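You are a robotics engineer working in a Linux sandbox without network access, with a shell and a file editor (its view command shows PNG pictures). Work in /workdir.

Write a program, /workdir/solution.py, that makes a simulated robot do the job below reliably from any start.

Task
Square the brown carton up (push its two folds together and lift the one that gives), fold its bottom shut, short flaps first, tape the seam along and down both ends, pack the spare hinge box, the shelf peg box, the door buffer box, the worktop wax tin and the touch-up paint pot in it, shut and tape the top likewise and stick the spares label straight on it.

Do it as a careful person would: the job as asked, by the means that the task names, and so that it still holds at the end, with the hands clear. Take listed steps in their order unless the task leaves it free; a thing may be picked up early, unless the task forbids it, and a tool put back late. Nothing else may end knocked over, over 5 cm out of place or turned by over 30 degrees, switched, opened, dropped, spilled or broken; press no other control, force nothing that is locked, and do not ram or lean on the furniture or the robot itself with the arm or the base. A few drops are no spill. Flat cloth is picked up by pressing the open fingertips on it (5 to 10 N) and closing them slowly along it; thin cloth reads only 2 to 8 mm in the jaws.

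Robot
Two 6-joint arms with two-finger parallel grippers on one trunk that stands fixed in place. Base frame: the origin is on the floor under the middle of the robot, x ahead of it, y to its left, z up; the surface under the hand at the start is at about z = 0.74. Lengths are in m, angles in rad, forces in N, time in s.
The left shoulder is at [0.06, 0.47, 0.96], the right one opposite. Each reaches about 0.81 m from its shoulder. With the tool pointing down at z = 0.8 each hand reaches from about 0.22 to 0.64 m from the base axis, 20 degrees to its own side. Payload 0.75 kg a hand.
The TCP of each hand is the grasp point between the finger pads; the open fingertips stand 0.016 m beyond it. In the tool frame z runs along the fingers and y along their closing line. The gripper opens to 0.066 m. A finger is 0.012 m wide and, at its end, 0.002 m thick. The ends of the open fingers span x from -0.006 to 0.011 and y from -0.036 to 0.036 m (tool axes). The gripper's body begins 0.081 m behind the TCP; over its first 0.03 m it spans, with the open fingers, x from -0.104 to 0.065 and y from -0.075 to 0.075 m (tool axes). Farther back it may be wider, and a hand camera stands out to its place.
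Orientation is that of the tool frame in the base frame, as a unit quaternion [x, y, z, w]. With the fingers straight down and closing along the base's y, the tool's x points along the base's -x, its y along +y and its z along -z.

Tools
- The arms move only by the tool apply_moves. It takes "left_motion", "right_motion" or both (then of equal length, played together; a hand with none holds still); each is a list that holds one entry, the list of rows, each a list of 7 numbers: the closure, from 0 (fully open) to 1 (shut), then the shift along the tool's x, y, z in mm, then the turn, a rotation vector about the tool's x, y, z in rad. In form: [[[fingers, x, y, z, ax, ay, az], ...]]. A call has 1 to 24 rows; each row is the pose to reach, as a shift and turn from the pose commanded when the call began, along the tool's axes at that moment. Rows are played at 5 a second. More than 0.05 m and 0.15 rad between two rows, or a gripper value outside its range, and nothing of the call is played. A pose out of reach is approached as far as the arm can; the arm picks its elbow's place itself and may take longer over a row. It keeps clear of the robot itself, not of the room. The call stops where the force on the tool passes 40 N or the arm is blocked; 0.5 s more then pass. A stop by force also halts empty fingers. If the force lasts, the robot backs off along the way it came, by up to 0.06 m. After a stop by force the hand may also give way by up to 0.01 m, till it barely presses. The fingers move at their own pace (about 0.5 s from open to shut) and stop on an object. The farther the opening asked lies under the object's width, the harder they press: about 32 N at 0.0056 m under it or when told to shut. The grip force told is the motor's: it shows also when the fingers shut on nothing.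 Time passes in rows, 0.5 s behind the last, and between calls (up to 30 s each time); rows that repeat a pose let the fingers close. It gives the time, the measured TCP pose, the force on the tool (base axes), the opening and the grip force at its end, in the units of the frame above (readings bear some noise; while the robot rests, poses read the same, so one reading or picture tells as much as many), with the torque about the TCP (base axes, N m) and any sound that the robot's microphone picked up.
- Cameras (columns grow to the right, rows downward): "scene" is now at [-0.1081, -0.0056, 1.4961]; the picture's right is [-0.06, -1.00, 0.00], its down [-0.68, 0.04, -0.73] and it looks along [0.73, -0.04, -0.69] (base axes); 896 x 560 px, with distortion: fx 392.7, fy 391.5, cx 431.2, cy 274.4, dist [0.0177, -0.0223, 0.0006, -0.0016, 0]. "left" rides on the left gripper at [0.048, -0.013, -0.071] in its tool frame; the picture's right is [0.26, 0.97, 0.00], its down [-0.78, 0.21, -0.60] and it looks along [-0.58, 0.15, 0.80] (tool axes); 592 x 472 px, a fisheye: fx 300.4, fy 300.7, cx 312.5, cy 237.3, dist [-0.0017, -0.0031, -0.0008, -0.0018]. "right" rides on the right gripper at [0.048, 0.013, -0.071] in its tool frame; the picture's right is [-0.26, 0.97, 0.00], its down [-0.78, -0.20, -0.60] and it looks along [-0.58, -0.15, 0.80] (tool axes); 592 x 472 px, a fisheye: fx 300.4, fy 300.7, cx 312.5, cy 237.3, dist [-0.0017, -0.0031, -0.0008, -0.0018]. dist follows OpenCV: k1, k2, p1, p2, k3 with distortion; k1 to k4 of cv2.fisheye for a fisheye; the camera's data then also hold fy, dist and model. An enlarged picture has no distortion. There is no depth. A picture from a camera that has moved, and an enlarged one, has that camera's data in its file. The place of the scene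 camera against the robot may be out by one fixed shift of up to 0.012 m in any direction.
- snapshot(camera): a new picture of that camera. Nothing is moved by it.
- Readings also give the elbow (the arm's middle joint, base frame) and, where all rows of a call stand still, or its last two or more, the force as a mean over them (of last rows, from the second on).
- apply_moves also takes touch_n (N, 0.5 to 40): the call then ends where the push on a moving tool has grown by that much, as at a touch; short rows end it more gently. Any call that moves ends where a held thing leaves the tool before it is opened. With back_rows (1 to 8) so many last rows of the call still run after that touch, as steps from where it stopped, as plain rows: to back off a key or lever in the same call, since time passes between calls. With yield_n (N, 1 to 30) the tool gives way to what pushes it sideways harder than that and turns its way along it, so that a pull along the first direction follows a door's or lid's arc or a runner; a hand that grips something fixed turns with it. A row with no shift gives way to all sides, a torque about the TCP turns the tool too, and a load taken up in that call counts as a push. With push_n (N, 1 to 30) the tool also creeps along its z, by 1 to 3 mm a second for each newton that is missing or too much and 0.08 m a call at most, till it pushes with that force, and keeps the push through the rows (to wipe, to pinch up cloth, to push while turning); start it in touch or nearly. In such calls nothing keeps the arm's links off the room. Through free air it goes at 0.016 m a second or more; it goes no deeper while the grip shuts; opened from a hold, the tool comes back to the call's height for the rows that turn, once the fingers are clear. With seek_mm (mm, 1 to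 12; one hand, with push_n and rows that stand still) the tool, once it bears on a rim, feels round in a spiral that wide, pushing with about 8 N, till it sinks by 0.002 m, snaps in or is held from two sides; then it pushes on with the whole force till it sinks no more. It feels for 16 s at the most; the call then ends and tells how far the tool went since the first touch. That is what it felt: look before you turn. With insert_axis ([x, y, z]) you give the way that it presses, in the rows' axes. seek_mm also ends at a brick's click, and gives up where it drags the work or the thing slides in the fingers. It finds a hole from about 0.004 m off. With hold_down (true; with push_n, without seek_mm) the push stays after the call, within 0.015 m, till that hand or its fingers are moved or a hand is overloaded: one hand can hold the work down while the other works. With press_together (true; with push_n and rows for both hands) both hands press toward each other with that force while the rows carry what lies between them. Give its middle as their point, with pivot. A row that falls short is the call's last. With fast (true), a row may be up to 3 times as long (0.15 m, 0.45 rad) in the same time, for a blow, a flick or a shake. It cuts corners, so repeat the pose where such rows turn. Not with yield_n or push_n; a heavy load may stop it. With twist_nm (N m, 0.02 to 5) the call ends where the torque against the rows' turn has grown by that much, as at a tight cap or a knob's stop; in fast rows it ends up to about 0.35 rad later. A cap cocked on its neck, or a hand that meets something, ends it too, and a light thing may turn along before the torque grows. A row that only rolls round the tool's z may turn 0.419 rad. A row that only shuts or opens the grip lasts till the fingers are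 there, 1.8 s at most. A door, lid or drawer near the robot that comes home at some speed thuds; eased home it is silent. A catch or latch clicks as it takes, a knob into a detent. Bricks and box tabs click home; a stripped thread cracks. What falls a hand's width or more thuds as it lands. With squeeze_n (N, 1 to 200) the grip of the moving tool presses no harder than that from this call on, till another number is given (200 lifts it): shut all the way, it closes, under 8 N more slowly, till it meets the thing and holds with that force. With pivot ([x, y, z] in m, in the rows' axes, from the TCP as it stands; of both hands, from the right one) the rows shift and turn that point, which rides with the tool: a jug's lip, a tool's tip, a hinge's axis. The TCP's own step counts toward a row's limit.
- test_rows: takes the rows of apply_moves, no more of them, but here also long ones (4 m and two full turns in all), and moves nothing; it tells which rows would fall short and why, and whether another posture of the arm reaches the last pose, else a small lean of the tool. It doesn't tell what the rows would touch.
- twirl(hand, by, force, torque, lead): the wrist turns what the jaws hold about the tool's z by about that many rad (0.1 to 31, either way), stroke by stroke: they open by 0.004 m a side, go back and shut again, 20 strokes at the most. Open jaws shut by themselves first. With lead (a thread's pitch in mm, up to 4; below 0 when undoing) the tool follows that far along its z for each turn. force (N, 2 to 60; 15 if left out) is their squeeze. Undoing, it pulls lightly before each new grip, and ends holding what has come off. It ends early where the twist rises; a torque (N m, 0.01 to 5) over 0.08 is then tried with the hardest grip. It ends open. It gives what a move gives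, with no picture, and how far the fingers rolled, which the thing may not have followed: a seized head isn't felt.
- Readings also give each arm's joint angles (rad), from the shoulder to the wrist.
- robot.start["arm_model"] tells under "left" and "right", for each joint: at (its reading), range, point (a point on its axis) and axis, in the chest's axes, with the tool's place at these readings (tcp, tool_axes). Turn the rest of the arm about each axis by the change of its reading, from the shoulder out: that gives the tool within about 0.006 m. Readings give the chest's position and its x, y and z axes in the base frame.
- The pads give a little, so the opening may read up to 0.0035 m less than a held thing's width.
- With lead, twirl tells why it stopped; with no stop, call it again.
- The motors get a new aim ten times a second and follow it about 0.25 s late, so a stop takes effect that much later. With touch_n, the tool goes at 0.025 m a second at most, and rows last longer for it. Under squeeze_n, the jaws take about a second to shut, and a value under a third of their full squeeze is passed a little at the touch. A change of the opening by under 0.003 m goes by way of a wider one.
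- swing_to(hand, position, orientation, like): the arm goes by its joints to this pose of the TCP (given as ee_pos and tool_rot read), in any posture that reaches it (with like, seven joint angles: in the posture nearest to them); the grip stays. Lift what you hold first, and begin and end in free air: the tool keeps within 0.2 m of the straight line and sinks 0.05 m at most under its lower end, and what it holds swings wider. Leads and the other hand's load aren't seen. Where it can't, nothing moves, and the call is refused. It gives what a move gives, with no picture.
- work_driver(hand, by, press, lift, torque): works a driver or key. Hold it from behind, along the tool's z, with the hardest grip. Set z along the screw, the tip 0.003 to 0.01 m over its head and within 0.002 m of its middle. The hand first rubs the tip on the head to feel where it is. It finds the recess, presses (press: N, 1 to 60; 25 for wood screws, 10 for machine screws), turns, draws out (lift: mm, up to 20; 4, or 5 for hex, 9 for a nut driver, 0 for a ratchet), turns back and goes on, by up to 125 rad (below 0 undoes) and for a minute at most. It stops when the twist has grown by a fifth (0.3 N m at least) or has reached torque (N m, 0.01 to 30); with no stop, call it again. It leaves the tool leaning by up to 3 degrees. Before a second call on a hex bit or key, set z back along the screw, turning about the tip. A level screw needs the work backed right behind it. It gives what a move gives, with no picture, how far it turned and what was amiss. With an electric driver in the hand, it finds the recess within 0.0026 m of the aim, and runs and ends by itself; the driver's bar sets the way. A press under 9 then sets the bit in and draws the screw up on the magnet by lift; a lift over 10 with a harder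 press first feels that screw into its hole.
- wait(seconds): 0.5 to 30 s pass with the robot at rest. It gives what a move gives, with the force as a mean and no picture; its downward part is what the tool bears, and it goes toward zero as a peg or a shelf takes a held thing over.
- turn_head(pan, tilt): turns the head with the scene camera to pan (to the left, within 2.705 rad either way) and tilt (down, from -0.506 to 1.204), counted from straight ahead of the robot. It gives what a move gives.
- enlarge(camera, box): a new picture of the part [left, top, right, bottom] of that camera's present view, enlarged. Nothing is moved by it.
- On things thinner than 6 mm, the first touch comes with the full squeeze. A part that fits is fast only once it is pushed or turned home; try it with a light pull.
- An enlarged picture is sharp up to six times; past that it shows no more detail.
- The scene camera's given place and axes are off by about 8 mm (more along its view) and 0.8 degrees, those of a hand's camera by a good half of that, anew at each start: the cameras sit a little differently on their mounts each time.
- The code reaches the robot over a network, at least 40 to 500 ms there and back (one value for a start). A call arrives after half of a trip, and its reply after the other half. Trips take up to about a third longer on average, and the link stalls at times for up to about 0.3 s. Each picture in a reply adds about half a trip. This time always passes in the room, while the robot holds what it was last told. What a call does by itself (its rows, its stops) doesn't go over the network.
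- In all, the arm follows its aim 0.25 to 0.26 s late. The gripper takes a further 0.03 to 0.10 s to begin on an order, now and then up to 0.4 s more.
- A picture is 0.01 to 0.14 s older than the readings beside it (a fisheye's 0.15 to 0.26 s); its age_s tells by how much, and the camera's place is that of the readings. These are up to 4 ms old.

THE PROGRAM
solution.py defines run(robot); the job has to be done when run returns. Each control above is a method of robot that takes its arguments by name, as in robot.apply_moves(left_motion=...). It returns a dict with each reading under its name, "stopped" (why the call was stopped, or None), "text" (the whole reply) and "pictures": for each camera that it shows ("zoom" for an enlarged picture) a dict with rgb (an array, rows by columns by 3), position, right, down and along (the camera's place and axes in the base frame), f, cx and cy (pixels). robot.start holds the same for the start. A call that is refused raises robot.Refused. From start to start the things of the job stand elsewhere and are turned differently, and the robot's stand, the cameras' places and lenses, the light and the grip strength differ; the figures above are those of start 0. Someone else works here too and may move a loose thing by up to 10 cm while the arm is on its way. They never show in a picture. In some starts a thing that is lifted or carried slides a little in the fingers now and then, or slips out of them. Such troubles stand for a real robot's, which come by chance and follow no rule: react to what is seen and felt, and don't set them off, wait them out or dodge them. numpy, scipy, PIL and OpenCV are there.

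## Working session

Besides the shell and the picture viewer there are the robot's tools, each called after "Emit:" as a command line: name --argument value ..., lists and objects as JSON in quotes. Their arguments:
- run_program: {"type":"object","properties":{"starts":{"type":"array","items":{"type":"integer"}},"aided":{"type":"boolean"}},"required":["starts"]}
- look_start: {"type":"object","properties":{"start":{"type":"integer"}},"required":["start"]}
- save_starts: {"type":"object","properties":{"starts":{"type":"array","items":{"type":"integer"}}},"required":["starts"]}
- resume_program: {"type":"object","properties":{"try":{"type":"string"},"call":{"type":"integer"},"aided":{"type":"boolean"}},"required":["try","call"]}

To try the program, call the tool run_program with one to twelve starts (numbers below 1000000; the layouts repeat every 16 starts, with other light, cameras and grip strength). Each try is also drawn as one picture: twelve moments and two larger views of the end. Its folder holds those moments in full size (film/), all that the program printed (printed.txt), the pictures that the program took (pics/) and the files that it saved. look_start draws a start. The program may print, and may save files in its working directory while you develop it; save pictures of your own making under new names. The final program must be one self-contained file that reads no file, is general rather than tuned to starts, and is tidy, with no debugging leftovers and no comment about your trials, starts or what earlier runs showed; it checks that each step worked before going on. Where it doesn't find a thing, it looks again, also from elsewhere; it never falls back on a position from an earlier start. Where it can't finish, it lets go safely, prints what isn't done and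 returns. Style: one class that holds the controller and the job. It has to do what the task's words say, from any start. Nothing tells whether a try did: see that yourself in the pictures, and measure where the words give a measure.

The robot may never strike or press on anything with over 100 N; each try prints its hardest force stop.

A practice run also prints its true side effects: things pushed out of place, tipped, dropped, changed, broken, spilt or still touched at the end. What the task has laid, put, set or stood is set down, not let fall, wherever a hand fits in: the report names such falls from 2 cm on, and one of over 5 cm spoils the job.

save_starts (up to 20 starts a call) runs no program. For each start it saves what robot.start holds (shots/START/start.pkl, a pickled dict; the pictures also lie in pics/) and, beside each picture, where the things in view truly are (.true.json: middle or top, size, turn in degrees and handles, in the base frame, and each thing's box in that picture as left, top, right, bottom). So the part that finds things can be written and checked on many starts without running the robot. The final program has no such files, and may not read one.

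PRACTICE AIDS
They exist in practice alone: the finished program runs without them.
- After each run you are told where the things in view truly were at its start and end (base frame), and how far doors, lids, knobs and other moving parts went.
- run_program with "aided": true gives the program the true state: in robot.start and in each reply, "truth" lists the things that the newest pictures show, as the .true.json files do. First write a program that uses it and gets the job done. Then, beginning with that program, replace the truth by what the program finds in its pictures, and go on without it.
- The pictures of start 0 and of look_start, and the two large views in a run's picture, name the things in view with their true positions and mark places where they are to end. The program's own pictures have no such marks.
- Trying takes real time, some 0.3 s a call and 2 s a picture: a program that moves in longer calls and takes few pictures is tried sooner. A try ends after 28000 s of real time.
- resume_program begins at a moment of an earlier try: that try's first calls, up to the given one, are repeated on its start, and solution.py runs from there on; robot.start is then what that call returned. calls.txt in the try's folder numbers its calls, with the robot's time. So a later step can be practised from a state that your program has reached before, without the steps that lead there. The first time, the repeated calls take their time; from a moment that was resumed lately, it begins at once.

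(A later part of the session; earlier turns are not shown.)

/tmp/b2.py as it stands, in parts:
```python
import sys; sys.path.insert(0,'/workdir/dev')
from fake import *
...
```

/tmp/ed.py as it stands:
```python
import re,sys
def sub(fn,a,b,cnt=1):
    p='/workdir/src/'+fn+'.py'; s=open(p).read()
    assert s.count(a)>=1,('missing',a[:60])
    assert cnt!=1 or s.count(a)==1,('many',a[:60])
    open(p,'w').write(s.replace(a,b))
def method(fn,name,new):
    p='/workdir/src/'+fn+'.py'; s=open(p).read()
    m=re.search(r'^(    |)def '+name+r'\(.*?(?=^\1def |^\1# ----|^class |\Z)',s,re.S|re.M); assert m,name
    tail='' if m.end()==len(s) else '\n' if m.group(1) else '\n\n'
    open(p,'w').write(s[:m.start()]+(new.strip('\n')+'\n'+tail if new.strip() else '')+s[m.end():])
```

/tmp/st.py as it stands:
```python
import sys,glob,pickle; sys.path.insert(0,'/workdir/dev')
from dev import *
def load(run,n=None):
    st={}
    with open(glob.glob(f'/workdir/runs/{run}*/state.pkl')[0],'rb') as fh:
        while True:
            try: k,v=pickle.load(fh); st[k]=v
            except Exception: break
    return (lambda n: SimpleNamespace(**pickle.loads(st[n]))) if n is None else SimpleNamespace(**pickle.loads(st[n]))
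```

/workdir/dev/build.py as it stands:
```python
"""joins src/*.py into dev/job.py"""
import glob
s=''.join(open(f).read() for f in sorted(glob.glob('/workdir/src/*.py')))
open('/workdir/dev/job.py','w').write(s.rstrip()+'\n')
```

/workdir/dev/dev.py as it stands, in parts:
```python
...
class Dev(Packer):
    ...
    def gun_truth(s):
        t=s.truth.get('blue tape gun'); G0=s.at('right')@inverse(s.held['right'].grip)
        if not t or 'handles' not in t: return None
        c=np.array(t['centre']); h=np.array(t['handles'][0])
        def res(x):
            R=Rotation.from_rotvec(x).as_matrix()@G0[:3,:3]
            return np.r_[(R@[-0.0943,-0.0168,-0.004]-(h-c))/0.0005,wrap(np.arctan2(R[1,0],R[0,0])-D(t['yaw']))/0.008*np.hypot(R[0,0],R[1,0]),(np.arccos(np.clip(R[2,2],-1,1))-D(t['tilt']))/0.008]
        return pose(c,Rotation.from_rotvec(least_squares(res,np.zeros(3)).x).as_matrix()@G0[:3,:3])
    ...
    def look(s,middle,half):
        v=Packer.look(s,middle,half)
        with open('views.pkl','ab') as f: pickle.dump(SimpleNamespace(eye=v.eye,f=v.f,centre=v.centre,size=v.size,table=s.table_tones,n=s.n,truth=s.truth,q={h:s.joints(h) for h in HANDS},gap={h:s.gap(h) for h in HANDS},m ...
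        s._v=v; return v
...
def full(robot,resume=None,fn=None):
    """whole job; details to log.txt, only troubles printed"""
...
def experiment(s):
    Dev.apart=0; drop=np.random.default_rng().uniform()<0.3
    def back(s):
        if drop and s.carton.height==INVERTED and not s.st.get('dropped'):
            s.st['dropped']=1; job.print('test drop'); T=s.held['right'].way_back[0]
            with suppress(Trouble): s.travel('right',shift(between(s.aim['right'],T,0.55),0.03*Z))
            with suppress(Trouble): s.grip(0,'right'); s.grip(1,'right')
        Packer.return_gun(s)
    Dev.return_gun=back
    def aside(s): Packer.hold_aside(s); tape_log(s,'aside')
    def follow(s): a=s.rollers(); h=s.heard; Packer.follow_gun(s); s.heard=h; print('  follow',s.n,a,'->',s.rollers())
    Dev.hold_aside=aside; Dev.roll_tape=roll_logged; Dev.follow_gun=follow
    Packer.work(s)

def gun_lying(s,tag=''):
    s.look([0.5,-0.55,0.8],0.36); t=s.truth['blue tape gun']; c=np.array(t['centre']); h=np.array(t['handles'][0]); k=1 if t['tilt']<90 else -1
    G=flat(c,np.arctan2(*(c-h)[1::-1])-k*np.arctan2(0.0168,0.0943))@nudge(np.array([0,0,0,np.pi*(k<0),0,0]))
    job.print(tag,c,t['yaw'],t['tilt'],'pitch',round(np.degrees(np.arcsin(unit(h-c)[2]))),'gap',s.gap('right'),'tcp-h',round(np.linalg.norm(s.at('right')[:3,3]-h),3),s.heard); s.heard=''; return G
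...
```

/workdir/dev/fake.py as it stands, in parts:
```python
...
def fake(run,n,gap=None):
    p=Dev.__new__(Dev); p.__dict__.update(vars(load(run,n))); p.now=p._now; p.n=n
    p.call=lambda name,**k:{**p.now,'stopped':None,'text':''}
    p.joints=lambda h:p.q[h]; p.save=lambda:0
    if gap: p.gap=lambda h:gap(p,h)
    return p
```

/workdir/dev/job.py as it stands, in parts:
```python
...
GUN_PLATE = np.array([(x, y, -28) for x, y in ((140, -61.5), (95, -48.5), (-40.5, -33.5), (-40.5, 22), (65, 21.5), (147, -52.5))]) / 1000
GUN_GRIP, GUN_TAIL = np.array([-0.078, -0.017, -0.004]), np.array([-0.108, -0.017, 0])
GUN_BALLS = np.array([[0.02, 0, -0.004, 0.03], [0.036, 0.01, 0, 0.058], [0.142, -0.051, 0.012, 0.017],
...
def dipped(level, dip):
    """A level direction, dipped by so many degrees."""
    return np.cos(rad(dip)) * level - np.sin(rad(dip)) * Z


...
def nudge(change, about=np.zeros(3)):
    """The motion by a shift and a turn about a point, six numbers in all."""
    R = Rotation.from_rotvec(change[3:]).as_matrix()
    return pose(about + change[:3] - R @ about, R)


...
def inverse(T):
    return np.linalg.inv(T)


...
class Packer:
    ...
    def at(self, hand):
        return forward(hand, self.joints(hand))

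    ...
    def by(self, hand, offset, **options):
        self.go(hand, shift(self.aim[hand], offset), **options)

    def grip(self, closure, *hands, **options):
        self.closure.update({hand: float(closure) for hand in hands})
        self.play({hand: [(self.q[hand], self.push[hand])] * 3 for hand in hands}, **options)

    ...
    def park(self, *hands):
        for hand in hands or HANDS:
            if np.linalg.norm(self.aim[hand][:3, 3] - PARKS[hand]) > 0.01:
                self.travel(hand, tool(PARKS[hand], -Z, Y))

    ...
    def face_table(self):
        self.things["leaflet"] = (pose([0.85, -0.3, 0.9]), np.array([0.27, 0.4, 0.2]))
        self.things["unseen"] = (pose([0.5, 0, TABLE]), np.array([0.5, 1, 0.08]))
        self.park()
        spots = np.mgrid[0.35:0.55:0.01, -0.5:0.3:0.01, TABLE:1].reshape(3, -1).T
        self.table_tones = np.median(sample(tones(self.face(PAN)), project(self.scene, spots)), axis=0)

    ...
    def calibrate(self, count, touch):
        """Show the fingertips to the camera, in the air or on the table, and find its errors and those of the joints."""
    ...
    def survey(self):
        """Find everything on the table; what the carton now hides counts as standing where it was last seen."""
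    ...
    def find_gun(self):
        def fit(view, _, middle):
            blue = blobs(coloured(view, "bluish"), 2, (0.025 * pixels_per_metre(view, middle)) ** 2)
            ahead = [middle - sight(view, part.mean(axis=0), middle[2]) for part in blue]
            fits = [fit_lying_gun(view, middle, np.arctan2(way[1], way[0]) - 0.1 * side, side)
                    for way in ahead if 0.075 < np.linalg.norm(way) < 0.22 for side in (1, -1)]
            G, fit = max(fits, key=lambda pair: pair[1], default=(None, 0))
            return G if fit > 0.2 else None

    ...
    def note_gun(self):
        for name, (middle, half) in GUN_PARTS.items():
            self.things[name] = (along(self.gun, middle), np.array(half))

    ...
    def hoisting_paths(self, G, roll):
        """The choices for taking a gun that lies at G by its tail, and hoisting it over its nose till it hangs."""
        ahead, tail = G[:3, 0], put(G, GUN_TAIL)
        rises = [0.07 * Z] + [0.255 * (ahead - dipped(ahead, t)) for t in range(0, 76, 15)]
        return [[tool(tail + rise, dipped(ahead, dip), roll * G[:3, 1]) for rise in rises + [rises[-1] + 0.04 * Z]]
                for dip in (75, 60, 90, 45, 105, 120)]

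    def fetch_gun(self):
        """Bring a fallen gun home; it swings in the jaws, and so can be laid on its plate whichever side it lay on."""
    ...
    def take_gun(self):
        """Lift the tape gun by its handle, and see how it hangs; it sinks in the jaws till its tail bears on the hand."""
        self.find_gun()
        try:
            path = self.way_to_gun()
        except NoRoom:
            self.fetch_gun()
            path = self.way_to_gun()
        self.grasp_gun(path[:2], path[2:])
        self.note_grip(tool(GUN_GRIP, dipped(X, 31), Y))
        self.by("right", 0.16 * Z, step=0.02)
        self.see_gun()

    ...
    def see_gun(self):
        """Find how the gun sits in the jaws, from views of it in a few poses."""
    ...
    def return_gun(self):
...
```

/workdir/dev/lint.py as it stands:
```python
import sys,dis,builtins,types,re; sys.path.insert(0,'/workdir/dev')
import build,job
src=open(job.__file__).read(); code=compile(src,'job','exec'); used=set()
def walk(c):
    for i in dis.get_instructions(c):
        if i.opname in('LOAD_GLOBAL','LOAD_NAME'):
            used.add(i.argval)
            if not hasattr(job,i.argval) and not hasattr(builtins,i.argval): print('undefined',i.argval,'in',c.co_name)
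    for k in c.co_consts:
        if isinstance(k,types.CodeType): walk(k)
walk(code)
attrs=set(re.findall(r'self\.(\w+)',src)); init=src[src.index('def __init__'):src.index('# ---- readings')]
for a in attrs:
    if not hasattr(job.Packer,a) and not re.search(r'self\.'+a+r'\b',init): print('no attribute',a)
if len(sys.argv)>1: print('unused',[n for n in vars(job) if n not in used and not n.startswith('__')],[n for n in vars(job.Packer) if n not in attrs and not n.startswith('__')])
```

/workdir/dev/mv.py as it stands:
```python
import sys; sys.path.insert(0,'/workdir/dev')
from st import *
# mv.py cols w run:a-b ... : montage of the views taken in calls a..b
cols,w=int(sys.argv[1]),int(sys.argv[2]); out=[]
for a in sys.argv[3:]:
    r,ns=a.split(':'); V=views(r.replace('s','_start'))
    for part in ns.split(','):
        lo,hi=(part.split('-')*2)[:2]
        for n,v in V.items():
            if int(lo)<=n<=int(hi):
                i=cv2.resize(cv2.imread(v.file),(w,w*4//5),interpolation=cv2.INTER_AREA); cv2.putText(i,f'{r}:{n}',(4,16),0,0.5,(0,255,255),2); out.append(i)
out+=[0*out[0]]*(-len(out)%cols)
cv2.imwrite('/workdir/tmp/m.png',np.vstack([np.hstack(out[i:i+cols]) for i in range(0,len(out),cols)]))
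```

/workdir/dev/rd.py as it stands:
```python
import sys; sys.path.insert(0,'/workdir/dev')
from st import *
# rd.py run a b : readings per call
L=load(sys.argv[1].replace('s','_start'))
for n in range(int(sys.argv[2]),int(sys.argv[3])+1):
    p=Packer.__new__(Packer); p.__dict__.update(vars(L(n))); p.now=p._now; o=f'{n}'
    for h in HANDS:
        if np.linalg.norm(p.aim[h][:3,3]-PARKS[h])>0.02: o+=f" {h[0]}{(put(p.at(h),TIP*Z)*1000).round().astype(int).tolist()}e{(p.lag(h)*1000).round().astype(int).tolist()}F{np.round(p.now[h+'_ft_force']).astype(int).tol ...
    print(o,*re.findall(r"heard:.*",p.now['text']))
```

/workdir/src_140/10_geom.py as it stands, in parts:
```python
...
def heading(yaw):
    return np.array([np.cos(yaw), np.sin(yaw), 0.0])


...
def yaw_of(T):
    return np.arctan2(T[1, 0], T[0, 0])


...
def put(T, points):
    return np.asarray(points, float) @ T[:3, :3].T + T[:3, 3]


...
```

```bash
cd /workdir; cat > /tmp/e1.py <<'EOF'
import sys; sys.path.insert(0,'/workdir/dev')
from ed import *
sub('40_eyes','''            G, fit = max(fits, key=lambda pair: pair[1], default=(None, 0))
            return G if fit > 0.2 else None''','''            G, score = max(fits, key=lambda pair: pair[1], default=(None, 0))
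            return G if score > 0.31 else None''')
sub('75_tape','''        ahead, tail = G[:3, 0], put(G, GUN_TAIL)
''','''        ahead, tail = heading(yaw_of(G)), np.maximum(put(G, GUN_TAIL), [0, -1, TABLE + 0.025])
''')
sub('00_head','np.array([-0.078, -0.017, -0.004])','np.array([-0.071, -0.017, -0.004])')
sub('75_tape','''        self.by("right", 0.16 * Z, step=0.02)
        self.see_gun()''','''        try:
            self.by("right", 0.16 * Z, step=0.02, squeeze_n=20)
        finally:
            self.grip(1, "right", squeeze_n=200)
        self.see_gun()''')
EOF
python3 /tmp/e1.py; grep -n "def fit_lying_gun" -A22 src/20_vision.py; grep -n "def tool" -A10 src/10_geom.py; cat dev/fake.py | head -60; cat /tmp/b2.py
```

```text
120:def fit_lying_gun(view, middle, yaw, side):
121-    """The pose of a tape gun that lies with its roll near middle, its side plate down (1) or up (-1), and the fit."""
122-    lie = np.eye(4) if side > 0 else nudge(np.r_[-0.002 * Z, np.pi * dipped(X, -2)])
123-    hub, roll = (drum(diameter, 0)[:36] + ROLL + side * 0.025 * Z for diameter in (0.072, 0.106))
124-    handle = block([0.124, 0.02, 0])[[0, 2, 6, 4]] + HANDLE + side * 0.014 * Z
125-    lines = put(lie, rims([hub[::2], roll[::2], handle] if side > 0 else [GUN_PLATE, handle]) - ROLL * [1, 1, 0])
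126-    row, fit = fit_edges(view, lambda rows: carton_points(lines, rows, TABLE + 0.029), [*middle[:2], yaw, np.pi / 2],
127-                         [0.06, 0.06, 0.6, 1e-4], 6000)
128-    G = along(flat([*row[:2], TABLE + 0.029], row[2]) @ lie, -ROLL * [1, 1, 0])
129-    blue = [sample(coloured(view, "bluish"), project(view, put(G, (rims([part])[:, 0] + part.mean(axis=0)) / 2))).mean()
130-            for part in (handle, hub)]
131-    return G, fit * (blue[0] > 0.4 and (blue[1] > 0.7) == (side > 0))
132-
133-
134-def edge_field(view, blur):
135-    """Nearness to an edge, faint or strong, as harmonics of the edge's direction."""
136-    if not view.fields:
137-        light = np.log(cv2.GaussianBlur(view.rgb.astype(np.float32), (0, 0), 1.1) + 10)
138-        slope = cv2.Sobel(light, -1, 1, 0) + 1j * cv2.Sobel(light, -1, 0, 1)
139-        twice = (slope ** 2).sum(axis=-1).astype(np.complex64)
140-        power = np.abs(twice) + 1e-9
141-        twice /= power
142-        weight = power / (cv2.dilate(power, np.ones((5, 5))) + 12 * np.median(power)) * ~view.hidden
42:def tool(place, fingers, closing):
43-    """The tool with its TCP at place, from the way the fingers point and close."""
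44-    z = unit(fingers)
45-    y = unit(closing - z * (closing @ z))
46-    return pose(place, np.column_stack([np.cross(y, z), y, z]))
47-
48-
49-def tip(place, fingers, closing, side=0.0):
50-    """Likewise with the fingertips at place, or the one that stands side off the middle."""
51-    return along(tool(place, fingers, closing), [0, side, -TIP])
52-
"""offline: a Dev whose arms are where they are aimed, for finding coding errors"""
import sys; sys.path.insert(0,'/workdir/dev')
from st import *
import dev
def fake(run,n,gap=None):
    p=Dev.__new__(Dev); p.__dict__.update(vars(load(run,n))); p.now=p._now; p.n=n
    p.call=lambda name,**k:{**p.now,'stopped':None,'text':''}
    p.joints=lambda h:p.q[h]; p.save=lambda:0
    if gap: p.gap=lambda h:gap(p,h)
    return p
import sys; sys.path.insert(0,'/workdir/dev')
from fake import *
import time
for run,n in ((32,933),(34,818),(41,787),(36,836)):
    p=fake(f'140_start{run}',n,lambda p,h:0.02); p.doubted=np.zeros(3); home=p.gun_home; print(run,home[:2,3],np.degrees(yaw_of(home)).round())
    p.things["neck"]=(pose([-0.1, 0, 1.2]), np.array([0.08, 0.08, 0.4]))
    print([m[4] for m in p.last_marks()])
    p.held['right'].way_back=[shift(p.held['right'].home,0.08*Z),p.held['right'].home]
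    p.return_gun(); p.park()
    p.check_place=lambda *a:0
    for goal in (home@nudge(np.array([0,0,0,np.pi,0,0])),home):
        for roll in (1,-1):
            print(roll,[[round(p.rate('right',x,0,(*GUN_PARTS,'left'),0.008),2) for x in p.hoisting_paths(G,roll)] for G in (goal,)])
    p.gun=home@nudge(np.array([0,0,0,np.pi,0,0])); p.note_gun(); L=[p.gun,home]
    def fg(): p.gun=L.pop(0) if L else home; p.note_gun()
    p.find_gun=fg; p.see_gun=lambda:0
    try: p.fetch_gun(); p.take_gun(); p.return_gun()
    except Trouble as e: print(e)
    # long flaps at the new site
    p.park(); p.see_carton=lambda *a,**k:0
    for dy,yaw in ((0,47),(0.015,52),(0.02,55)):
        p.carton.row[:3]=WORK[0],WORK[1]+dy,rad(yaw); p.carton.upper[:]=rad([87,-38,87,-38]); p.note_carton(); sc=[]
        def ch(hand,paths,closure=None,without=(),near=0.02):
            r=Packer.choose(p,hand,paths,closure,without,near); sc.append((hand[0],round(p.rate(hand,r,closure,without,near),2),round(best_track(hand,r)[0],2))); return r
        p.choose=ch; p.shut_long_flaps(); l=leeway(p.q['left']); p.hold_aside(); print(dy,yaw,sc,round(l,2),round(leeway(p.q['left']),2)); p.park(); del p.choose
```

```bash
cd /workdir; cat >> dev/dev.py <<'EOF'
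def grip_test(s):
    s.face_table(); s.calibrate(12,False); s.survey()
    def tell(tag):
        s.look(s.at('right')[:3,3],0.3); G=s.gun_truth(); h=s.held['right']; g=inverse(G)@s.at('right'); d=lambda M:round(np.degrees(np.arcsin(-M[2,2])))
        job.print(tag,f"grasp {d(h.way_back[-1])} est {d(h.grip)} true {d(g)} y{np.degrees(g[0,1]):.0f} {((g[:3,3]-GUN_GRIP)*1000).round().astype(int).tolist()} F {s.now['right_finger_force']}")
    for k in range(2):
        s.take_gun(); tell('taken'); s.return_gun(); s.park()
    gun_lying(s,'end')
EOF
sed -i 's/drop=np.random.default_rng().uniform()<0.3/drop=False/' dev/dev.py
cat > solution.py <<'EOF'
import sys; sys.path.insert(0,'/workdir/dev')
from dev import *
def run(robot): full(robot,fn=grip_test)
EOF
cat > /tmp/b4.py <<'EOF'
import sys; sys.path.insert(0,'/workdir/dev')
from fake import *
import re
for run in (55,60,63,48):
    n=int(re.findall(r'== see_gun  \[(\d+)\]',open(f'/workdir/runs/142_start{run}/log.txt').read())[0])
    p=fake(f'142_start{run}',n,lambda p,h:0.02); home=p.gun_home; print(run,home[:2,3],np.degrees(yaw_of(home)).round())
    p.return_gun(); p.park()
    p.check_place=lambda *a:0
    p.gun=home@nudge(np.r_[-0.002 * Z, np.pi * dipped(X, -2)]); p.note_gun(); L=[p.gun,home]
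    def fg(): p.gun=L.pop(0) if L else home; p.note_gun()
    p.find_gun=fg; p.see_gun=lambda:0
    try: p.fetch_gun(); print('fetched')
    except Trouble as e: print(e)
    try: p.take_gun(); print(np.degrees(np.arcsin(-p.held['right'].way_back[-1][2,2]))); p.return_gun()
    except Trouble as e: print(e)
EOF
python3 dev/build.py; python3 dev/lint.py u; OMP_NUM_THREADS=1 python3 /tmp/b4.py
```

```text
unused ['run'] ['work']
55 [ 0.3752 -0.6432] -4.0
fetched
51.0
60 [ 0.3631 -0.6623] 9.0
fetched
56.00000000000003
63 [ 0.4584 -0.6433] 29.0
fetched
36.0
48 [ 0.488  -0.5665] 14.0
fetched
36.0
```

Emit:
run_program --starts '[55,63]' --aided true

```text
start 55: the program ran to its end; ended at 235 s after 126 calls; force stops 0; side effects: spares gun is still touched; picture: runs/143_start55/film.png
truly, at the start (base frame, m): brown carton middle [0.349, -0.255, 0.742], turned -64.0 degrees; spare hinge box middle [0.328, 0.19, 0.757], turned 78.0 degrees; brown carton inside top [0.309, -0.275, 0.828], turned -64.0 degrees; shelf peg box middle [0.403, -0.034, 0.753], turned 71.0 degrees; door buffer box middle [0.358, 0.081, 0.755], turned -150.0 degrees; worktop wax tin middle [0.312, -0.047, 0.753], turned -117.0 degrees; touch-up paint pot middle [0.493, -0.078, 0.765], turned 164.0 degrees; spares label middle [0.476, 0.109, 0.815], turned -88.0 degrees; label feeder middle [0.502, 0.11, 0.777], turned -88.0 degrees; brown carton back wall middle [0.424, -0.407, 0.752], turned to 178.0 degrees (shut 90.0, open 0.0); brown carton back top flap middle [0.508, -0.366, 0.752], turned to 0.0 degrees (shut 90.0, open 0.0); brown carton back bottom flap middle [0.34, -0.449, 0.752], turned to 0.0 degrees (shut 90.0, open 0.0); brown carton left top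 flap middle [0.414, -0.184, 0.749], turned to 0.0 degrees (shut 90.0, open 0.0); carton leaflet middle [0.704, -0.377, 0.873], turned -79.0 degrees; brown carton front top flap middle [0.433, -0.214, 0.742], turned to 0.0 degrees (shut 90.0, open 0.0); brown carton left wall middle [0.333, -0.224, 0.749], turned to 2.0 degrees (shut 90.0, open 0.0)
truly, at the end (base frame, m): brown carton middle [0.349, -0.255, 0.742], turned -64.0 degrees; spare hinge box middle [0.328, 0.19, 0.757], turned 78.0 degrees; brown carton inside top [0.309, -0.275, 0.828], turned -64.0 degrees; shelf peg box middle [0.403, -0.034, 0.753], turned 71.0 degrees; door buffer box middle [0.358, 0.081, 0.755], turned -150.0 degrees; worktop wax tin middle [0.312, -0.047, 0.753], turned -117.0 degrees; touch-up paint pot middle [0.493, -0.078, 0.765], turned 164.0 degrees; spares label middle [0.476, 0.109, 0.815], turned -88.0 degrees; blue tape gun middle [0.474, -0.196, 1.128], turned -6.0 degrees; brown carton left top flap middle [0.414, -0.184, 0.749], turned to 0.0 degrees (shut 90.0, open 0.0); brown carton front top flap middle [0.433, -0.214, 0.742], turned to 0.0 degrees (shut 90.0, open 0.0); brown carton left wall middle [0.333, -0.224, 0.749], turned to 2.0 degrees (shut 90.0, open 0.0)
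truly, parts that move: brown carton back wall turns from 90 (shut) to 0 (open) degrees: 178 at the start, 178 to 178 on the way, 178 at the end; brown carton back top flap turns from 90 (shut) to 0 (open) degrees: 0 at the start, 0 to 0 on the way, 0 at the end; brown carton back bottom flap turns from 90 (shut) to 0 (open) degrees: 0 at the start, 0 to 0 on the way, 0 at the end; brown carton left top flap turns from 90 (shut) to 0 (open) degrees: 0 at the start, 0 to 0 on the way, 0 at the end; brown carton front top flap turns from 90 (shut) to 0 (open) degrees: 0 at the start, 0 to 0 on the way, 0 at the end; brown carton left wall turns from 90 (shut) to 0 (open) degrees: 2 at the start, 2 to 2 on the way, 2 at the end; brown carton front bottom flap turns from 90 (shut) to 0 (open) degrees: 0 at the start, 0 to 0 on the way, 0 at the end; brown carton left bottom flap turns from 90 (shut) to 0 (open) degrees: 0 at the start, 0 to 0 on the way, 0 at the end
[124] est
    s.take_gun(); tell('taken'); s.return_gun(); s.park()
    ~~~~~~~~~~^^
  File "/workdir/dev/dev.py", line 182, in wrapped
    r=_f(self,*a); self.save(); quiet(f'== {_n} {a[0] if _n in("pack","clear_away") else ""} [{self.n}] {time.time()-t0:.0f}s')
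  File "/workdir/dev/job.py", line 1857, in take_gun
    self.see_gun()
    ~~~~~~~~~~~~^^
  File "/workdir/dev/dev.py", line 182, in wrapped
    r=_f(self,*a); self.save(); quiet(f'== {_n} {a[0] if _n in("pack","clear_away") else ""} [{self.n}] {time.time()-t0:.0f}s')
  File "/workdir/dev/job.py", line 1886, in see_gun
    raise Trouble("the tape gun is not to be seen in the hand")
job.Trouble: the tape gun is not to be seen in the hand

381s real

start 63: the program ran to its end; ended at 282 s after 145 calls; force stops 0; side effects: none; picture: runs/143_start63/film.png
truly, at the start (base frame, m): brown carton middle [0.329, -0.233, 0.742], turned -85.0 degrees; spare hinge box middle [0.331, 0.068, 0.757], turned -141.0 degrees; brown carton inside top [0.285, -0.237, 0.828], turned -85.0 degrees; shelf peg box middle [0.306, 0.225, 0.753], turned -75.0 degrees; door buffer box middle [0.277, -0.035, 0.755], turned 86.0 degrees; worktop wax tin middle [0.37, -0.035, 0.753], turned 125.0 degrees; touch-up paint pot middle [0.583, -0.061, 0.765], turned 171.0 degrees; spares label middle [0.541, 0.105, 0.815], turned -82.0 degrees; brown carton left wall middle [0.326, -0.198, 0.749], turned to 2.0 degrees (shut 90.0, open 0.0); brown carton front top flap middle [0.423, -0.225, 0.742], turned to 0.0 degrees (shut 90.0, open 0.0); brown carton left top flap middle [0.416, -0.19, 0.749], turned to 0.0 degrees (shut 90.0, open 0.0); brown carton back wall middle [0.345, -0.402, 0.752], turned to 178.0 degrees (shut 90.0, open 0.0); brown carton back top flap middle [0.438, -0.394, 0.752], turned to 0.0 degrees (shut 90.0, open 0.0); brown carton left bottom flap middle [0.237, -0.206, 0.749], turned to 0.0 degrees (shut 90.0, open 0.0); brown carton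 front bottom flap middle [0.236, -0.241, 0.742], turned to 0.0 degrees (shut 90.0, open 0.0); brown carton back bottom flap middle [0.251, -0.411, 0.752], turned to 0.0 degrees (shut 90.0, open 0.0)
truly, at the end (base frame, m): brown carton middle [0.329, -0.233, 0.742], turned -85.0 degrees; spare hinge box middle [0.331, 0.068, 0.757], turned -141.0 degrees; brown carton inside top [0.285, -0.237, 0.828], turned -85.0 degrees; shelf peg box middle [0.306, 0.225, 0.753], turned -75.0 degrees; door buffer box middle [0.277, -0.035, 0.755], turned 86.0 degrees; worktop wax tin middle [0.37, -0.035, 0.753], turned 125.0 degrees; touch-up paint pot middle [0.583, -0.061, 0.765], turned 171.0 degrees; spares label middle [0.541, 0.105, 0.815], turned -82.0 degrees; blue tape gun middle [0.461, -0.645, 0.769], turned 29.0 degrees; brown carton right bottom flap middle [0.258, -0.445, 0.745], turned to -0.0 degrees (shut 90.0, open 0.0); brown carton right wall middle [0.348, -0.437, 0.745], turned to 2.0 degrees (shut 90.0, open 0.0); brown carton back bottom flap middle [0.251, -0.411, 0.752], turned to 0.0 degrees (shut 90.0, open 0.0); brown carton back wall middle [0.345, -0.402, 0.752], turned to 178.0 degrees (shut 90.0, open 0.0)
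truly, parts that move: brown carton left wall turns from 90 (shut) to 0 (open) degrees: 2 at the start, 2 to 2 on the way, 2 at the end; brown carton front top flap turns from 90 (shut) to 0 (open) degrees: 0 at the start, 0 to 0 on the way, 0 at the end; brown carton left top flap turns from 90 (shut) to 0 (open) degrees: 0 at the start, 0 to 0 on the way, 0 at the end; brown carton back wall turns from 90 (shut) to 0 (open) degrees: 178 at the start, 178 to 178 on the way, 178 at the end; brown carton back top flap turns from 90 (shut) to 0 (open) degrees: 0 at the start, 0 to 0 on the way, 0 at the end; brown carton left bottom flap turns from 90 (shut) to 0 (open) degrees: 0 at the start, 0 to 0 on the way, 0 at the end; brown carton front bottom flap turns from 90 (shut) to 0 (open) degrees: 0 at the start, 0 to 0 on the way, 0 at the end; brown carton back bottom flap turns from 90 (shut) to 0 (open) degrees: 0 at the start, 0 to 0 on the way, 0 at the end
[116] taken grasp 36 est 32 true 30 y-2 [-2, 4, -8] F 23.0
[136] taken grasp 36 est 26 true 26 y-1 [-2, 3, -1] F 23.0
[144] end [ 0.461 -0.645  0.769] 29.0 0 pitch 0 gap 0.0653 tcp-h 0.358 
441s real
```

```bash
cd /workdir; nproc; uptime; tail -5 runs/143_start55/log.txt | cut -c1-200; python3 dev/rd.py 143s55 100 126 | cut -c1-220; python3 dev/mv.py 3 520 143s55:105-126
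```

```text
2
 14:15:07 up  1:46,  0 users,  load average: 0.06, 0.09, 0.09
[79] trim r [-3. -2.  2.] 1 [ 0.  0. -1.] 1.3
[100] C 0.420 -0.200 -85 2 f0.01 e71,55,-21 wNone t0
[102] C 0.352 -0.258 -63 2 f0.33 e3,-3,1 wNone t0
== survey  [102] 288s
spare hinge  [2.9 0.8] -0.2; shelf peg bo [4.3 1. ] -1.3; door buffer  [4.2 0.4] 0.6; worktop wax  [4.4 0.4] -67.1; touch-up pai [6.6 0.9] 28.5; label feeder [4.7 1.7] -0.0; tape gun [ 9.9 -4.9] -0.2;
100
101
102
103
104 r[285,-831,928]e[-2,3,-3]F[0,1,2]P[0,0,0]
105 r[316,-762,863]e[0,1,-2]F[0,1,1]P[0,0,0]
106 r[317,-658,821]e[1,0,-1]F[1,0,1]P[0,0,0]
107 r[317,-658,821]e[1,0,-1]F[1,0,1]P[0,0,0]
108 r[316,-660,752]e[1,-1,0]F[-1,1,3]P[0,0,0]
109 r[317,-662,752]e[1,-3,-1]F[-1,1,2]P[0,0,0]
110 r[316,-661,914]e[1,-2,1]F[-1,0,-6]P[0,0,0]
111 r[316,-660,915]e[1,-2,2]F[-1,0,-6]P[0,0,0]
112 r[418,-549,1171]e[-21,-339,10]F[-2,1,-6]P[0,0,0]
113 r[458,-293,1170]e[25,-90,8]F[-2,0,-6]P[0,0,0]
114 r[430,-202,1165]e[0,1,2]F[-3,0,-6]P[0,0,0]
115 r[430,-202,1165]e[0,1,2]F[-3,0,-6]P[0,0,0]
116 r[414,-160,1162]e[1,1,0]F[3,2,-3]P[0,0,0]
117 r[414,-160,1162]e[1,1,0]F[3,2,-3]P[0,0,0]
118 r[552,-170,1364]e[1,-2,2]F[-2,-2,-5]P[0,0,0]
119 r[634,-267,1329]e[1,-2,5]F[-2,-2,-5]P[0,0,0]
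120 r[553,-184,1183]e[92,38,19]F[-4,0,-7]P[0,0,0]
121 r[452,-224,1163]e[0,0,1]F[-4,-1,-6]P[0,0,0]
122 r[452,-224,1163]e[0,0,1]F[-4,-1,-6]P[0,0,0]
123 r[420,-181,1160]e[2,1,-2]F[4,1,-3]P[0,0,0]
124 r[420,-181,1160]e[2,1,-2]F[4,1,-3]P[0,0,0]
125 r[420,-181,1160]e[2,1,-2]F[4,1,-3]P[0,0,0]Traceback (most recent call last):
  File "/workdir/dev/rd.py", line 6, in <module>
    p=Packer.__new__(Packer); p.__dict__.update(vars(L(n))); p.now=p._now; o=f'{n}'
                                                     ~^^^
  File "/workdir/dev/st.py", line 9, in <lambda>
    return (lambda n: SimpleNamespace(**pickle.loads(st[n]))) if n is None else SimpleNamespace(**pickle.loads(st[n]))
                                                     ~~^^^
KeyError: 126
```

View /workdir/tmp/m.png

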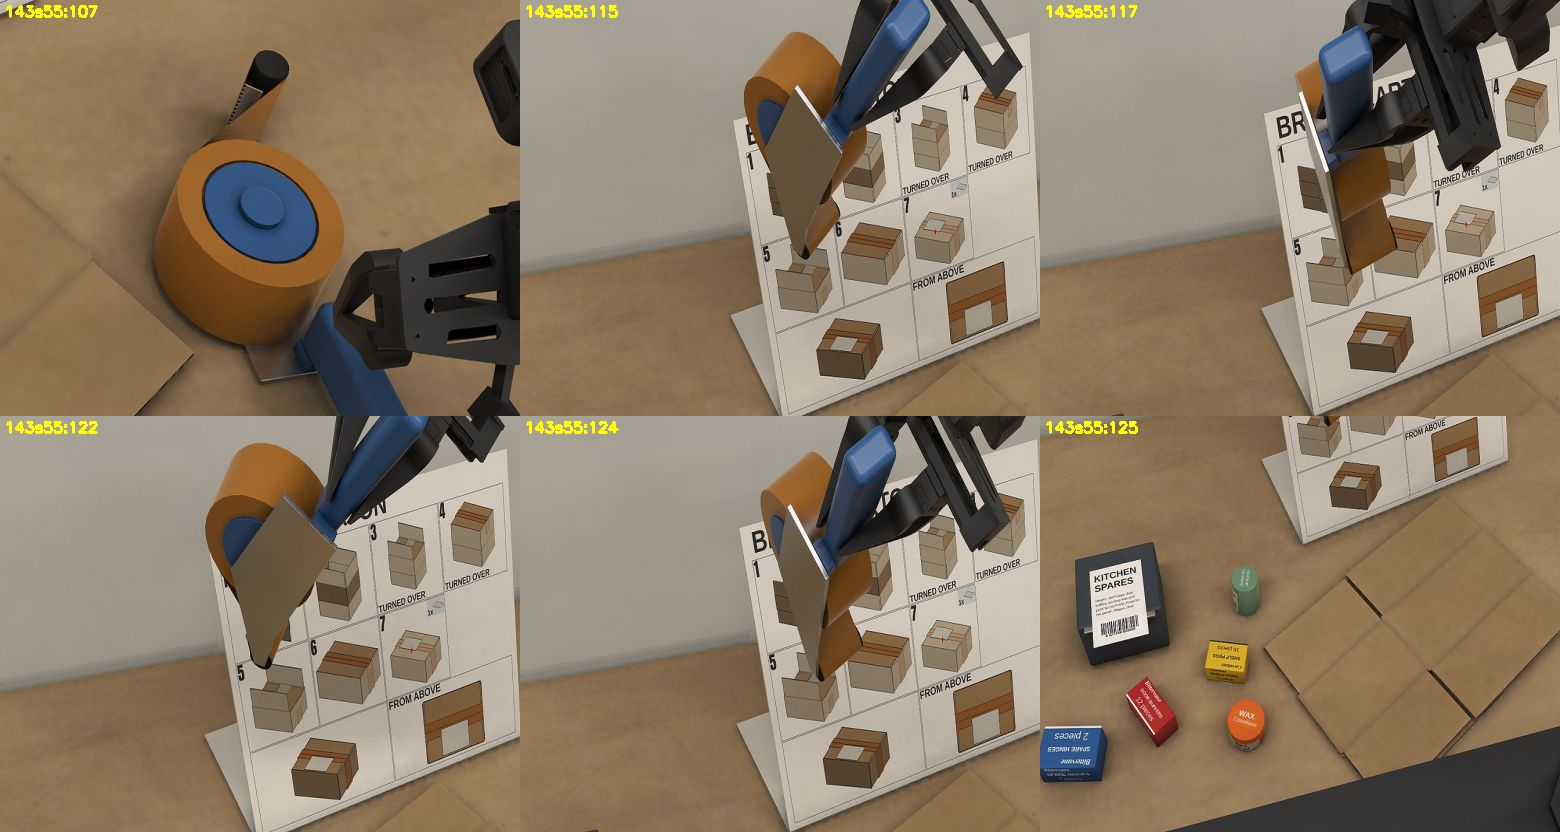

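```bash
cd /workdir; cat > /tmp/t.py <<'EOF'
import sys; sys.path.insert(0,'/workdir/dev')
from st import *
for run,ns in (('143_start55',range(108,125)),('143_start63',range(104,137))):
    L=load(run)
    for n in ns:
        p=Dev.__new__(Dev); p.__dict__.update(vars(L(n))); p.now=p._now; o=''
        if 'right' in p.held and hasattr(p.held['right'],'grip') and n in (115,117,122,124):
            G=p.gun_truth()
            if G is not None:
                g=inverse(G)@p.at('right'); o=f"{round(np.degrees(np.arcsin(-g[2,2])))} {((g[:3,3]-GUN_GRIP)*1000).round()}"
        print(n,p.now['clock'],p.now['right_finger_force'],p.now['right_finger_gap'],p.now['right_moment'],o,end=' | ')
    print()
EOF
OMP_NUM_THREADS=1 python3 /tmp/t.py; cat runs/143_start63/log.txt | cut -c1-250; grep "== survey" runs/142_start55/log.txt | head -3
```

```text
108 194.4 0.0 0.0658 [0.03, 0.24, 0.03]  | 109 196.0 30.6 0.0218 [0.19, 0.26, 0.06]  | 110 198.2 18.5 0.0217 [-0.05, 0.35, -0.01]  | 111 199.4 30.7 0.0215 [-0.1, 0.35, -0.01]  | 112 204.8 30.2 0.0215 [-0.35, 0.0, -0.04]  | 113 210.2 30.5 0.0215 [0.04, 0.11, -0.06]  | 114 212.5 30.3 0.0215 [-0.09, 0.32, -0.06]  | 115 212.5 30.3 0.0215 [-0.09, 0.32, -0.06] 51 [ 3.  3. -4.] | 116 215.1 30.8 0.0215 [0.05, 0.32, 0.06]  | 117 215.1 30.8 0.0215 [0.05, 0.32, 0.06] 52 [ 1.  2. -3.] | 118 220.4 30.5 0.0215 [-0.31, 0.08, 0.02]  | 119 223.7 30.8 0.0215 [-0.36, 0.07, 0.03]  | 120 229.1 30.1 0.0215 [-0.19, 0.32, -0.02]  | 121 231.4 30.3 0.0215 [-0.15, 0.21, -0.03]  | 122 231.4 30.3 0.0215 [-0.15, 0.21, -0.03] 51 [ 4.  2. -4.] | 123 233.9 30.2 0.0215 [0.03, 0.35, 0.07]  | 124 233.9 30.2 0.0215 [0.03, 0.35, 0.07] 51 [ 2.  2. -4.] | 
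104 178.1 0.1 0.0663 [-0.01, 0.0, -0.02]  | 105 199.9 0.0 0.0663 [0.01, 0.01, 0.02]  | 106 199.9 0.0 0.0663 [0.01, 0.01, 0.02]  | 107 202.2 0.0 0.0663 [-0.04, 0.22, 0.03]  | 108 203.8 23.4 0.0221 [0.06, 0.11, -0.06]  | 109 206.1 23.6 0.0219 [-0.31, 0.28, -0.01]  | 110 207.3 23.2 0.0219 [-0.29, 0.29, -0.05]  | 111 212.9 22.7 0.0222 [-0.19, 0.3, 0.05]  | 112 214.7 23.1 0.0222 [-0.16, 0.26, 0.08]  | 113 214.7 23.1 0.0222 [-0.16, 0.26, 0.08]  | 114 217.5 23.0 0.0223 [-0.06, 0.29, 0.07]  | 115 217.5 23.0 0.0223 [-0.06, 0.29, 0.07] 30 [-2.  4. -8.] | 116 217.5 23.0 0.0223 [-0.06, 0.29, 0.07]  | 117 223.9 22.9 0.0223 [-0.23, 0.36, -0.02] 12 [ -73. -104.  449.] | 118 227.4 22.9 0.0219 [-0.22, 0.32, 0.03]  | 119 229.0 23.4 0.0219 [-0.25, 0.32, 0.03]  | 120 230.5 22.8 0.0219 [0.07, -0.03, -0.04]  | 121 231.7 0.0 0.0661 [0.07, 0.03, -0.03]  | 122 233.6 0.0 0.0661 [-0.08, 0.02, 0.01]  | 123 238.0 0.0 0.0661 [0.02, -0.03, 0.03]  | 124 238.0 0.0 0.0661 [0.02, -0.03, 0.03]  | 125 243.7 0.1 0.0661 [0.04, -0.02, -0.02]  | 126 243.7 0.1 0.0661 [0.04, -0.02, -0.02]  | 127 246.0 0.0 0.0661 [-0.05, 0.21, 0.02]  | 128 247.6 22.6 0.0224 [0.1, 0.04, 0.04]  | 129 249.9 23.0 0.0217 [-0.27, 0.26, -0.04]  | 130 251.1 22.9 0.0217 [-0.29, 0.26, -0.02]  | 131 256.6 23.5 0.0217 [-0.25, 0.22, 0.04]  | 132 258.2 23.1 0.0217 [-0.26, 0.21, 0.03]  | 133 258.2 23.1 0.0217 [-0.26, 0.21, 0.03]  | 134 261.0 23.0 0.0217 [-0.12, 0.3, 0.05]  | 135 261.0 23.0 0.0217 [-0.12, 0.3, 0.05]  | 136 261.0 23.0 0.0217 [-0.12, 0.3, 0.05]  | 
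[101] C 0.420 -0.200 -85 2 f0.09 e91,33,0 w2.0 t0
[103] C 0.338 -0.235 -85 2 f0.36 e9,-2,-0 w2.0 t0
== survey  [103] 297s
spare hinge  [ 9.3 -0.2] -0.2; shelf peg bo [8.9 0.8] -0.9; door buffer  [ 7.8 -0.4] -0.4; worktop wax  [ 9.8 -1. ] 53.8; touch-up pai [12.7 -1.9] 11.4; label feeder [11.1 -0.7] 0.2; tape gun [ 9.6 -5.6] -1.2; edge 0.226 0.395 leaflet [ 0.79 -0.21] -
== see_gun  [115] 339s
== take_gun  [115] 339s
[116] taken grasp 36 est 32 true 30 y-2 [-2, 4, -8] F 23.0
== see_gun  [135] 409s
== take_gun  [135] 409s
[136] taken grasp 36 est 26 true 26 y-1 [-2, 3, -1] F 23.0
[144] end [ 0.461 -0.645  0.769] 29.0 0 pitch 0 gap 0.0653 tcp-h 0.358 
== survey  [103] 318s
== survey  [136] 397s
== survey  [215] 592s
```

```bash
cd /workdir; cat > /tmp/e1.py <<'EOF'
import sys; sys.path.insert(0,'/workdir/dev')
from ed import *
sub('00_head','np.array([-0.071, -0.017, -0.004])','np.array([-0.074, -0.017, -0.004])')
sub('75_tape','''        try:
            self.by("right", 0.16 * Z, step=0.02, squeeze_n=20)
        finally:
            self.grip(1, "right", squeeze_n=200)
''','''        self.by("right", 0.16 * Z, step=0.02)
''')
EOF
python3 /tmp/e1.py; python3 dev/build.py; python3 dev/lint.py; cat src/80_pack.py; cat > solution.py <<'EOF'
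import sys; sys.path.insert(0,'/workdir/dev')
from dev import *
def run(robot): full(robot,fn=experiment)
EOF
```

```text
    # ---- packing ----

    def berth(self, name, offset=(1, 1, 1)):
        """Where a good is to stand, lying across the carton."""
        floor = flat([*self.carton.row[:2], TABLE + 2 * BOARD + GOODS[name][1][2] / 2], self.carton.row[2])
        return floor @ flat(BERTHS[name] * offset, np.pi / 2)

    def packing_paths(self, name, grip):
        """The ways down into the carton to a good's berth, with the good either way round."""
        berth = shift(self.berth(name), -self.drift * self.frame()[1])
        way = [shift(self.berth(name, (0.7, 0.7, 0)), 0.2 * Z), shift(berth, 0.045 * Z), berth]
        turn = np.pi / 2 - np.arctan2(grip[1, 1], grip[0, 1])
        return [[T @ flat([0, 0, 0], turn + half) @ grip for T in way] for half in (0, np.pi)]

    def packing_grips(self, name):
        """The grips with which the right hand can bring a good to its berth."""
        good = self.goods[name]
        choices = [self.grips(good, 0.016, [(lean, 0)]) for lean in (0, 12, -12, 22, -22, 30)]
        scores = [max(self.rate("right", path, 1 - good.size[1] / JAW, ("carton", *HANDS), 0.012)
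                      for path in self.packing_paths(name, grips[0])) for grips in choices]
        if max(scores) <= 0:
            raise NoRoom(f"no way into the carton for the {name}")
        return [grip for grips, score in zip(choices, scores) if score > 0.8 * max(scores) for grip in grips]

    def pack(self, name):
        """Put a good in the carton; the left hand first brings it within reach of the right if need be."""
        self.right_good(name)
        grips = self.packing_grips(name)
        try:
            self.way_to("right", name, grips)
        except NoRoom:
            self.hand_over(name, grips)
        grip = self.pick("right", name, grips)
        self.see_carton(0.008, 3)
        load = self.load.pop("right")
        path = self.choose("right", self.packing_paths(name, grip), 1 - self.goods[name].size[1] / JAW, ("carton",), near=0.012)
        self.load["right"] = load
        self.goods[name].T = path[-1] @ inverse(grip)
        self.held["right"].opening = 1 - (self.goods[name].size[1] + 0.01) / JAW
        self.travel("right", path)
        self.see_carton(0.006, 2)
        self.set_down("right", path)
        self.check_berth(name)

    def check_berth(self, name):
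        """See that a good stands at its berth, by the far and right edges of its top, and aim better for the next."""
        view, (colour, size, _) = self.find_carton(), GOODS[name]
        berth, (_, f, n) = self.berth(name), self.frame()
        scale = pixels_per_metre(view, berth[:3, 3])
        for pixels in blobs(coloured(view, colour) & outline(view, put(berth, block(size)), 0.02), 0.005 * scale, (0.015 * scale) ** 2):
            top = sight(view, pixels, berth[2, 3] + size[2] / 2) - berth[:3, 3]
            ahead, aside = np.percentile(top @ f, 99.5) - size[1] / 2, np.percentile(top @ n, 0.5) + size[0] / 2
            if max(abs(ahead), abs(aside)) < 0.014:
                self.drift += 0.6 * ahead
                self.packed.append(name)
                return self.note_carton()
        raise Trouble(f"the {name} is not at its place in the carton")

    def hand_over(self, name, grips):
        """The left hand stands a good where the right can take it by one of some grips."""
        good, goals = self.goods[name], []
        for spot, yaw in product(self.free_spots(name, np.arange(0.29, 0.44, 0.02), (0.04, 0.02, 0.06, 0)), rad(np.arange(0, 180, 30))):
            paths = [[shift(T, 0.045 * Z), T] for T in (flat(spot, yaw) @ grip for grip in grips[::1 + 2 * good.round])]
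            if len(goals) < 12 and any(self.rate("right", path, 0, (name, *HANDS), 0.012) > 0.7 for path in paths):
                goals += [flat(spot, yaw), flat(spot, yaw + np.pi)]
        self.shift_good("left", name, goals)
        self.park("left")
        self.find_good(name)

    # ---- the label ----

    def take_label(self):
        """Peel the label off its feeder by the end that stands out; gives the way its jaws face and their slant to it."""
        self.find_label()
        d, front = self.label[:3, 0], put(self.label, -LABEL[0] / 2 * X)
        paths = [[tip(front + x * d + z * Z, dipped(heading(yaw_of(self.label) + rad(slant)), dip), roll * Z)
                  for x, z in ((-0.03, 0.012), (0.015, 0), (-0.09, 0.036), (-0.09, 0.14))]
                 for slant, dip, roll in product((0, -12, -24, -36), (20, 25, 30), (1, -1))]
        path = self.choose("left", paths, 0.55, ("label feeder",), near=0.01)
        self.closure["left"] = 0.55
        self.travel("left", path)
        self.check_place("label", "white", put(self.label, block(LABEL)), 0.16)
        self.go("left", path[1], step=0.006)
        self.grip(1, "left")
        self.go("left", path[2], step=0.006)
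        self.go("left", path[3], step=0.015)
        return np.sign(path[0][2, 1]), np.arctan2(path[0][1, 2], path[0][0, 2]) - yaw_of(self.label)

    def on_label(self, x, z=0.0):
        """A point over the middle line of the label's place beside the tape, x from its near end."""
        _, f, n = self.frame()
        return self.top() + 0.043 * n + (x - LABEL[0] / 2) * f + z * Z

    def bring_label(self, roll, slant):
        """Hold the label over its place; gives the way down."""
        self.see_carton(0.008, 3)
        path = [tip(self.on_label(x, z), dipped(heading(self.carton.row[2] + slant), dip), roll * Z)
                for x, z, dip in ((0.024, 0.12, 30), (0.024, 0.07, 30), (0.018, 0.045, 28), (0.015, 0.025, 25), (0.015, 0.01, 22))]
        self.travel("left", path)
        self.see_carton(0.006, 2)
        return path

    def lay_label(self):
        """Lay the label along the carton; the right hand pins it there before the left lets go."""
        hold = self.take_label()
        self.load["left"] = (0, np.array([[0, 0, 0.05, 0.04], [0, 0, 0.09, 0.04]]))
        path, f = self.insist(partial(self.bring_label, *hold), self.find_carton), self.frame()[1]
        del self.load["left"]
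        self.go("left", path[1:], step=0.006)
        self.dab(self.on_label(0.09), False)
        self.grip(0.8, "left")
        self.go("left", [shift(path[-1], 0.004 * Z - 0.04 * f), shift(path[-1], 0.05 * Z - 0.07 * f)], step=0.006)
        self.by("right", 0.03 * Z, step=0.01)
        self.park("left")

    def label_skew(self):
        """By how much the label on the carton's top is turned against its edges; None if it is not there."""
        view = self.find_carton()
        scale, yaw = pixels_per_metre(view, self.top()), self.carton.row[2]
        for pixels in blobs(coloured(view, "white") & outline(view, self.lid(), 0.01), 0.005 * scale, (0.045 * scale) ** 2):
            start = flat(sight(view, pixels.mean(axis=0), self.top()[2]), yaw)
            T, _ = fit_outline([(view, np.eye(4), pixels, block(LABEL))], [start], LEVEL_DOUBT)
            return abs(wrap(yaw_of(T) - yaw, np.pi / 2))

    def dab(self, point, lift):
        _, f, n = self.frame()
        touches = [resting(tip(point, dipped(way, dip), roll * n), point[2], 0.04)
                   for way, dip, roll in product((f, -f), (90, 80, 70), (1, -1))]
        path = self.choose("right", [[shift(T, 0.04 * Z), T] for T in touches], 0.4, ("carton", *FLAPS), near=0.01)
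        self.closure["right"] = 0.4
        self.travel("right", path)
        self.go("right", [shift(path[1], 0.008 * Z), path[1]] + [path[0]] * lift, step=0.006, push=[0 * Z, -6 * Z] + [0 * Z] * lift)
```

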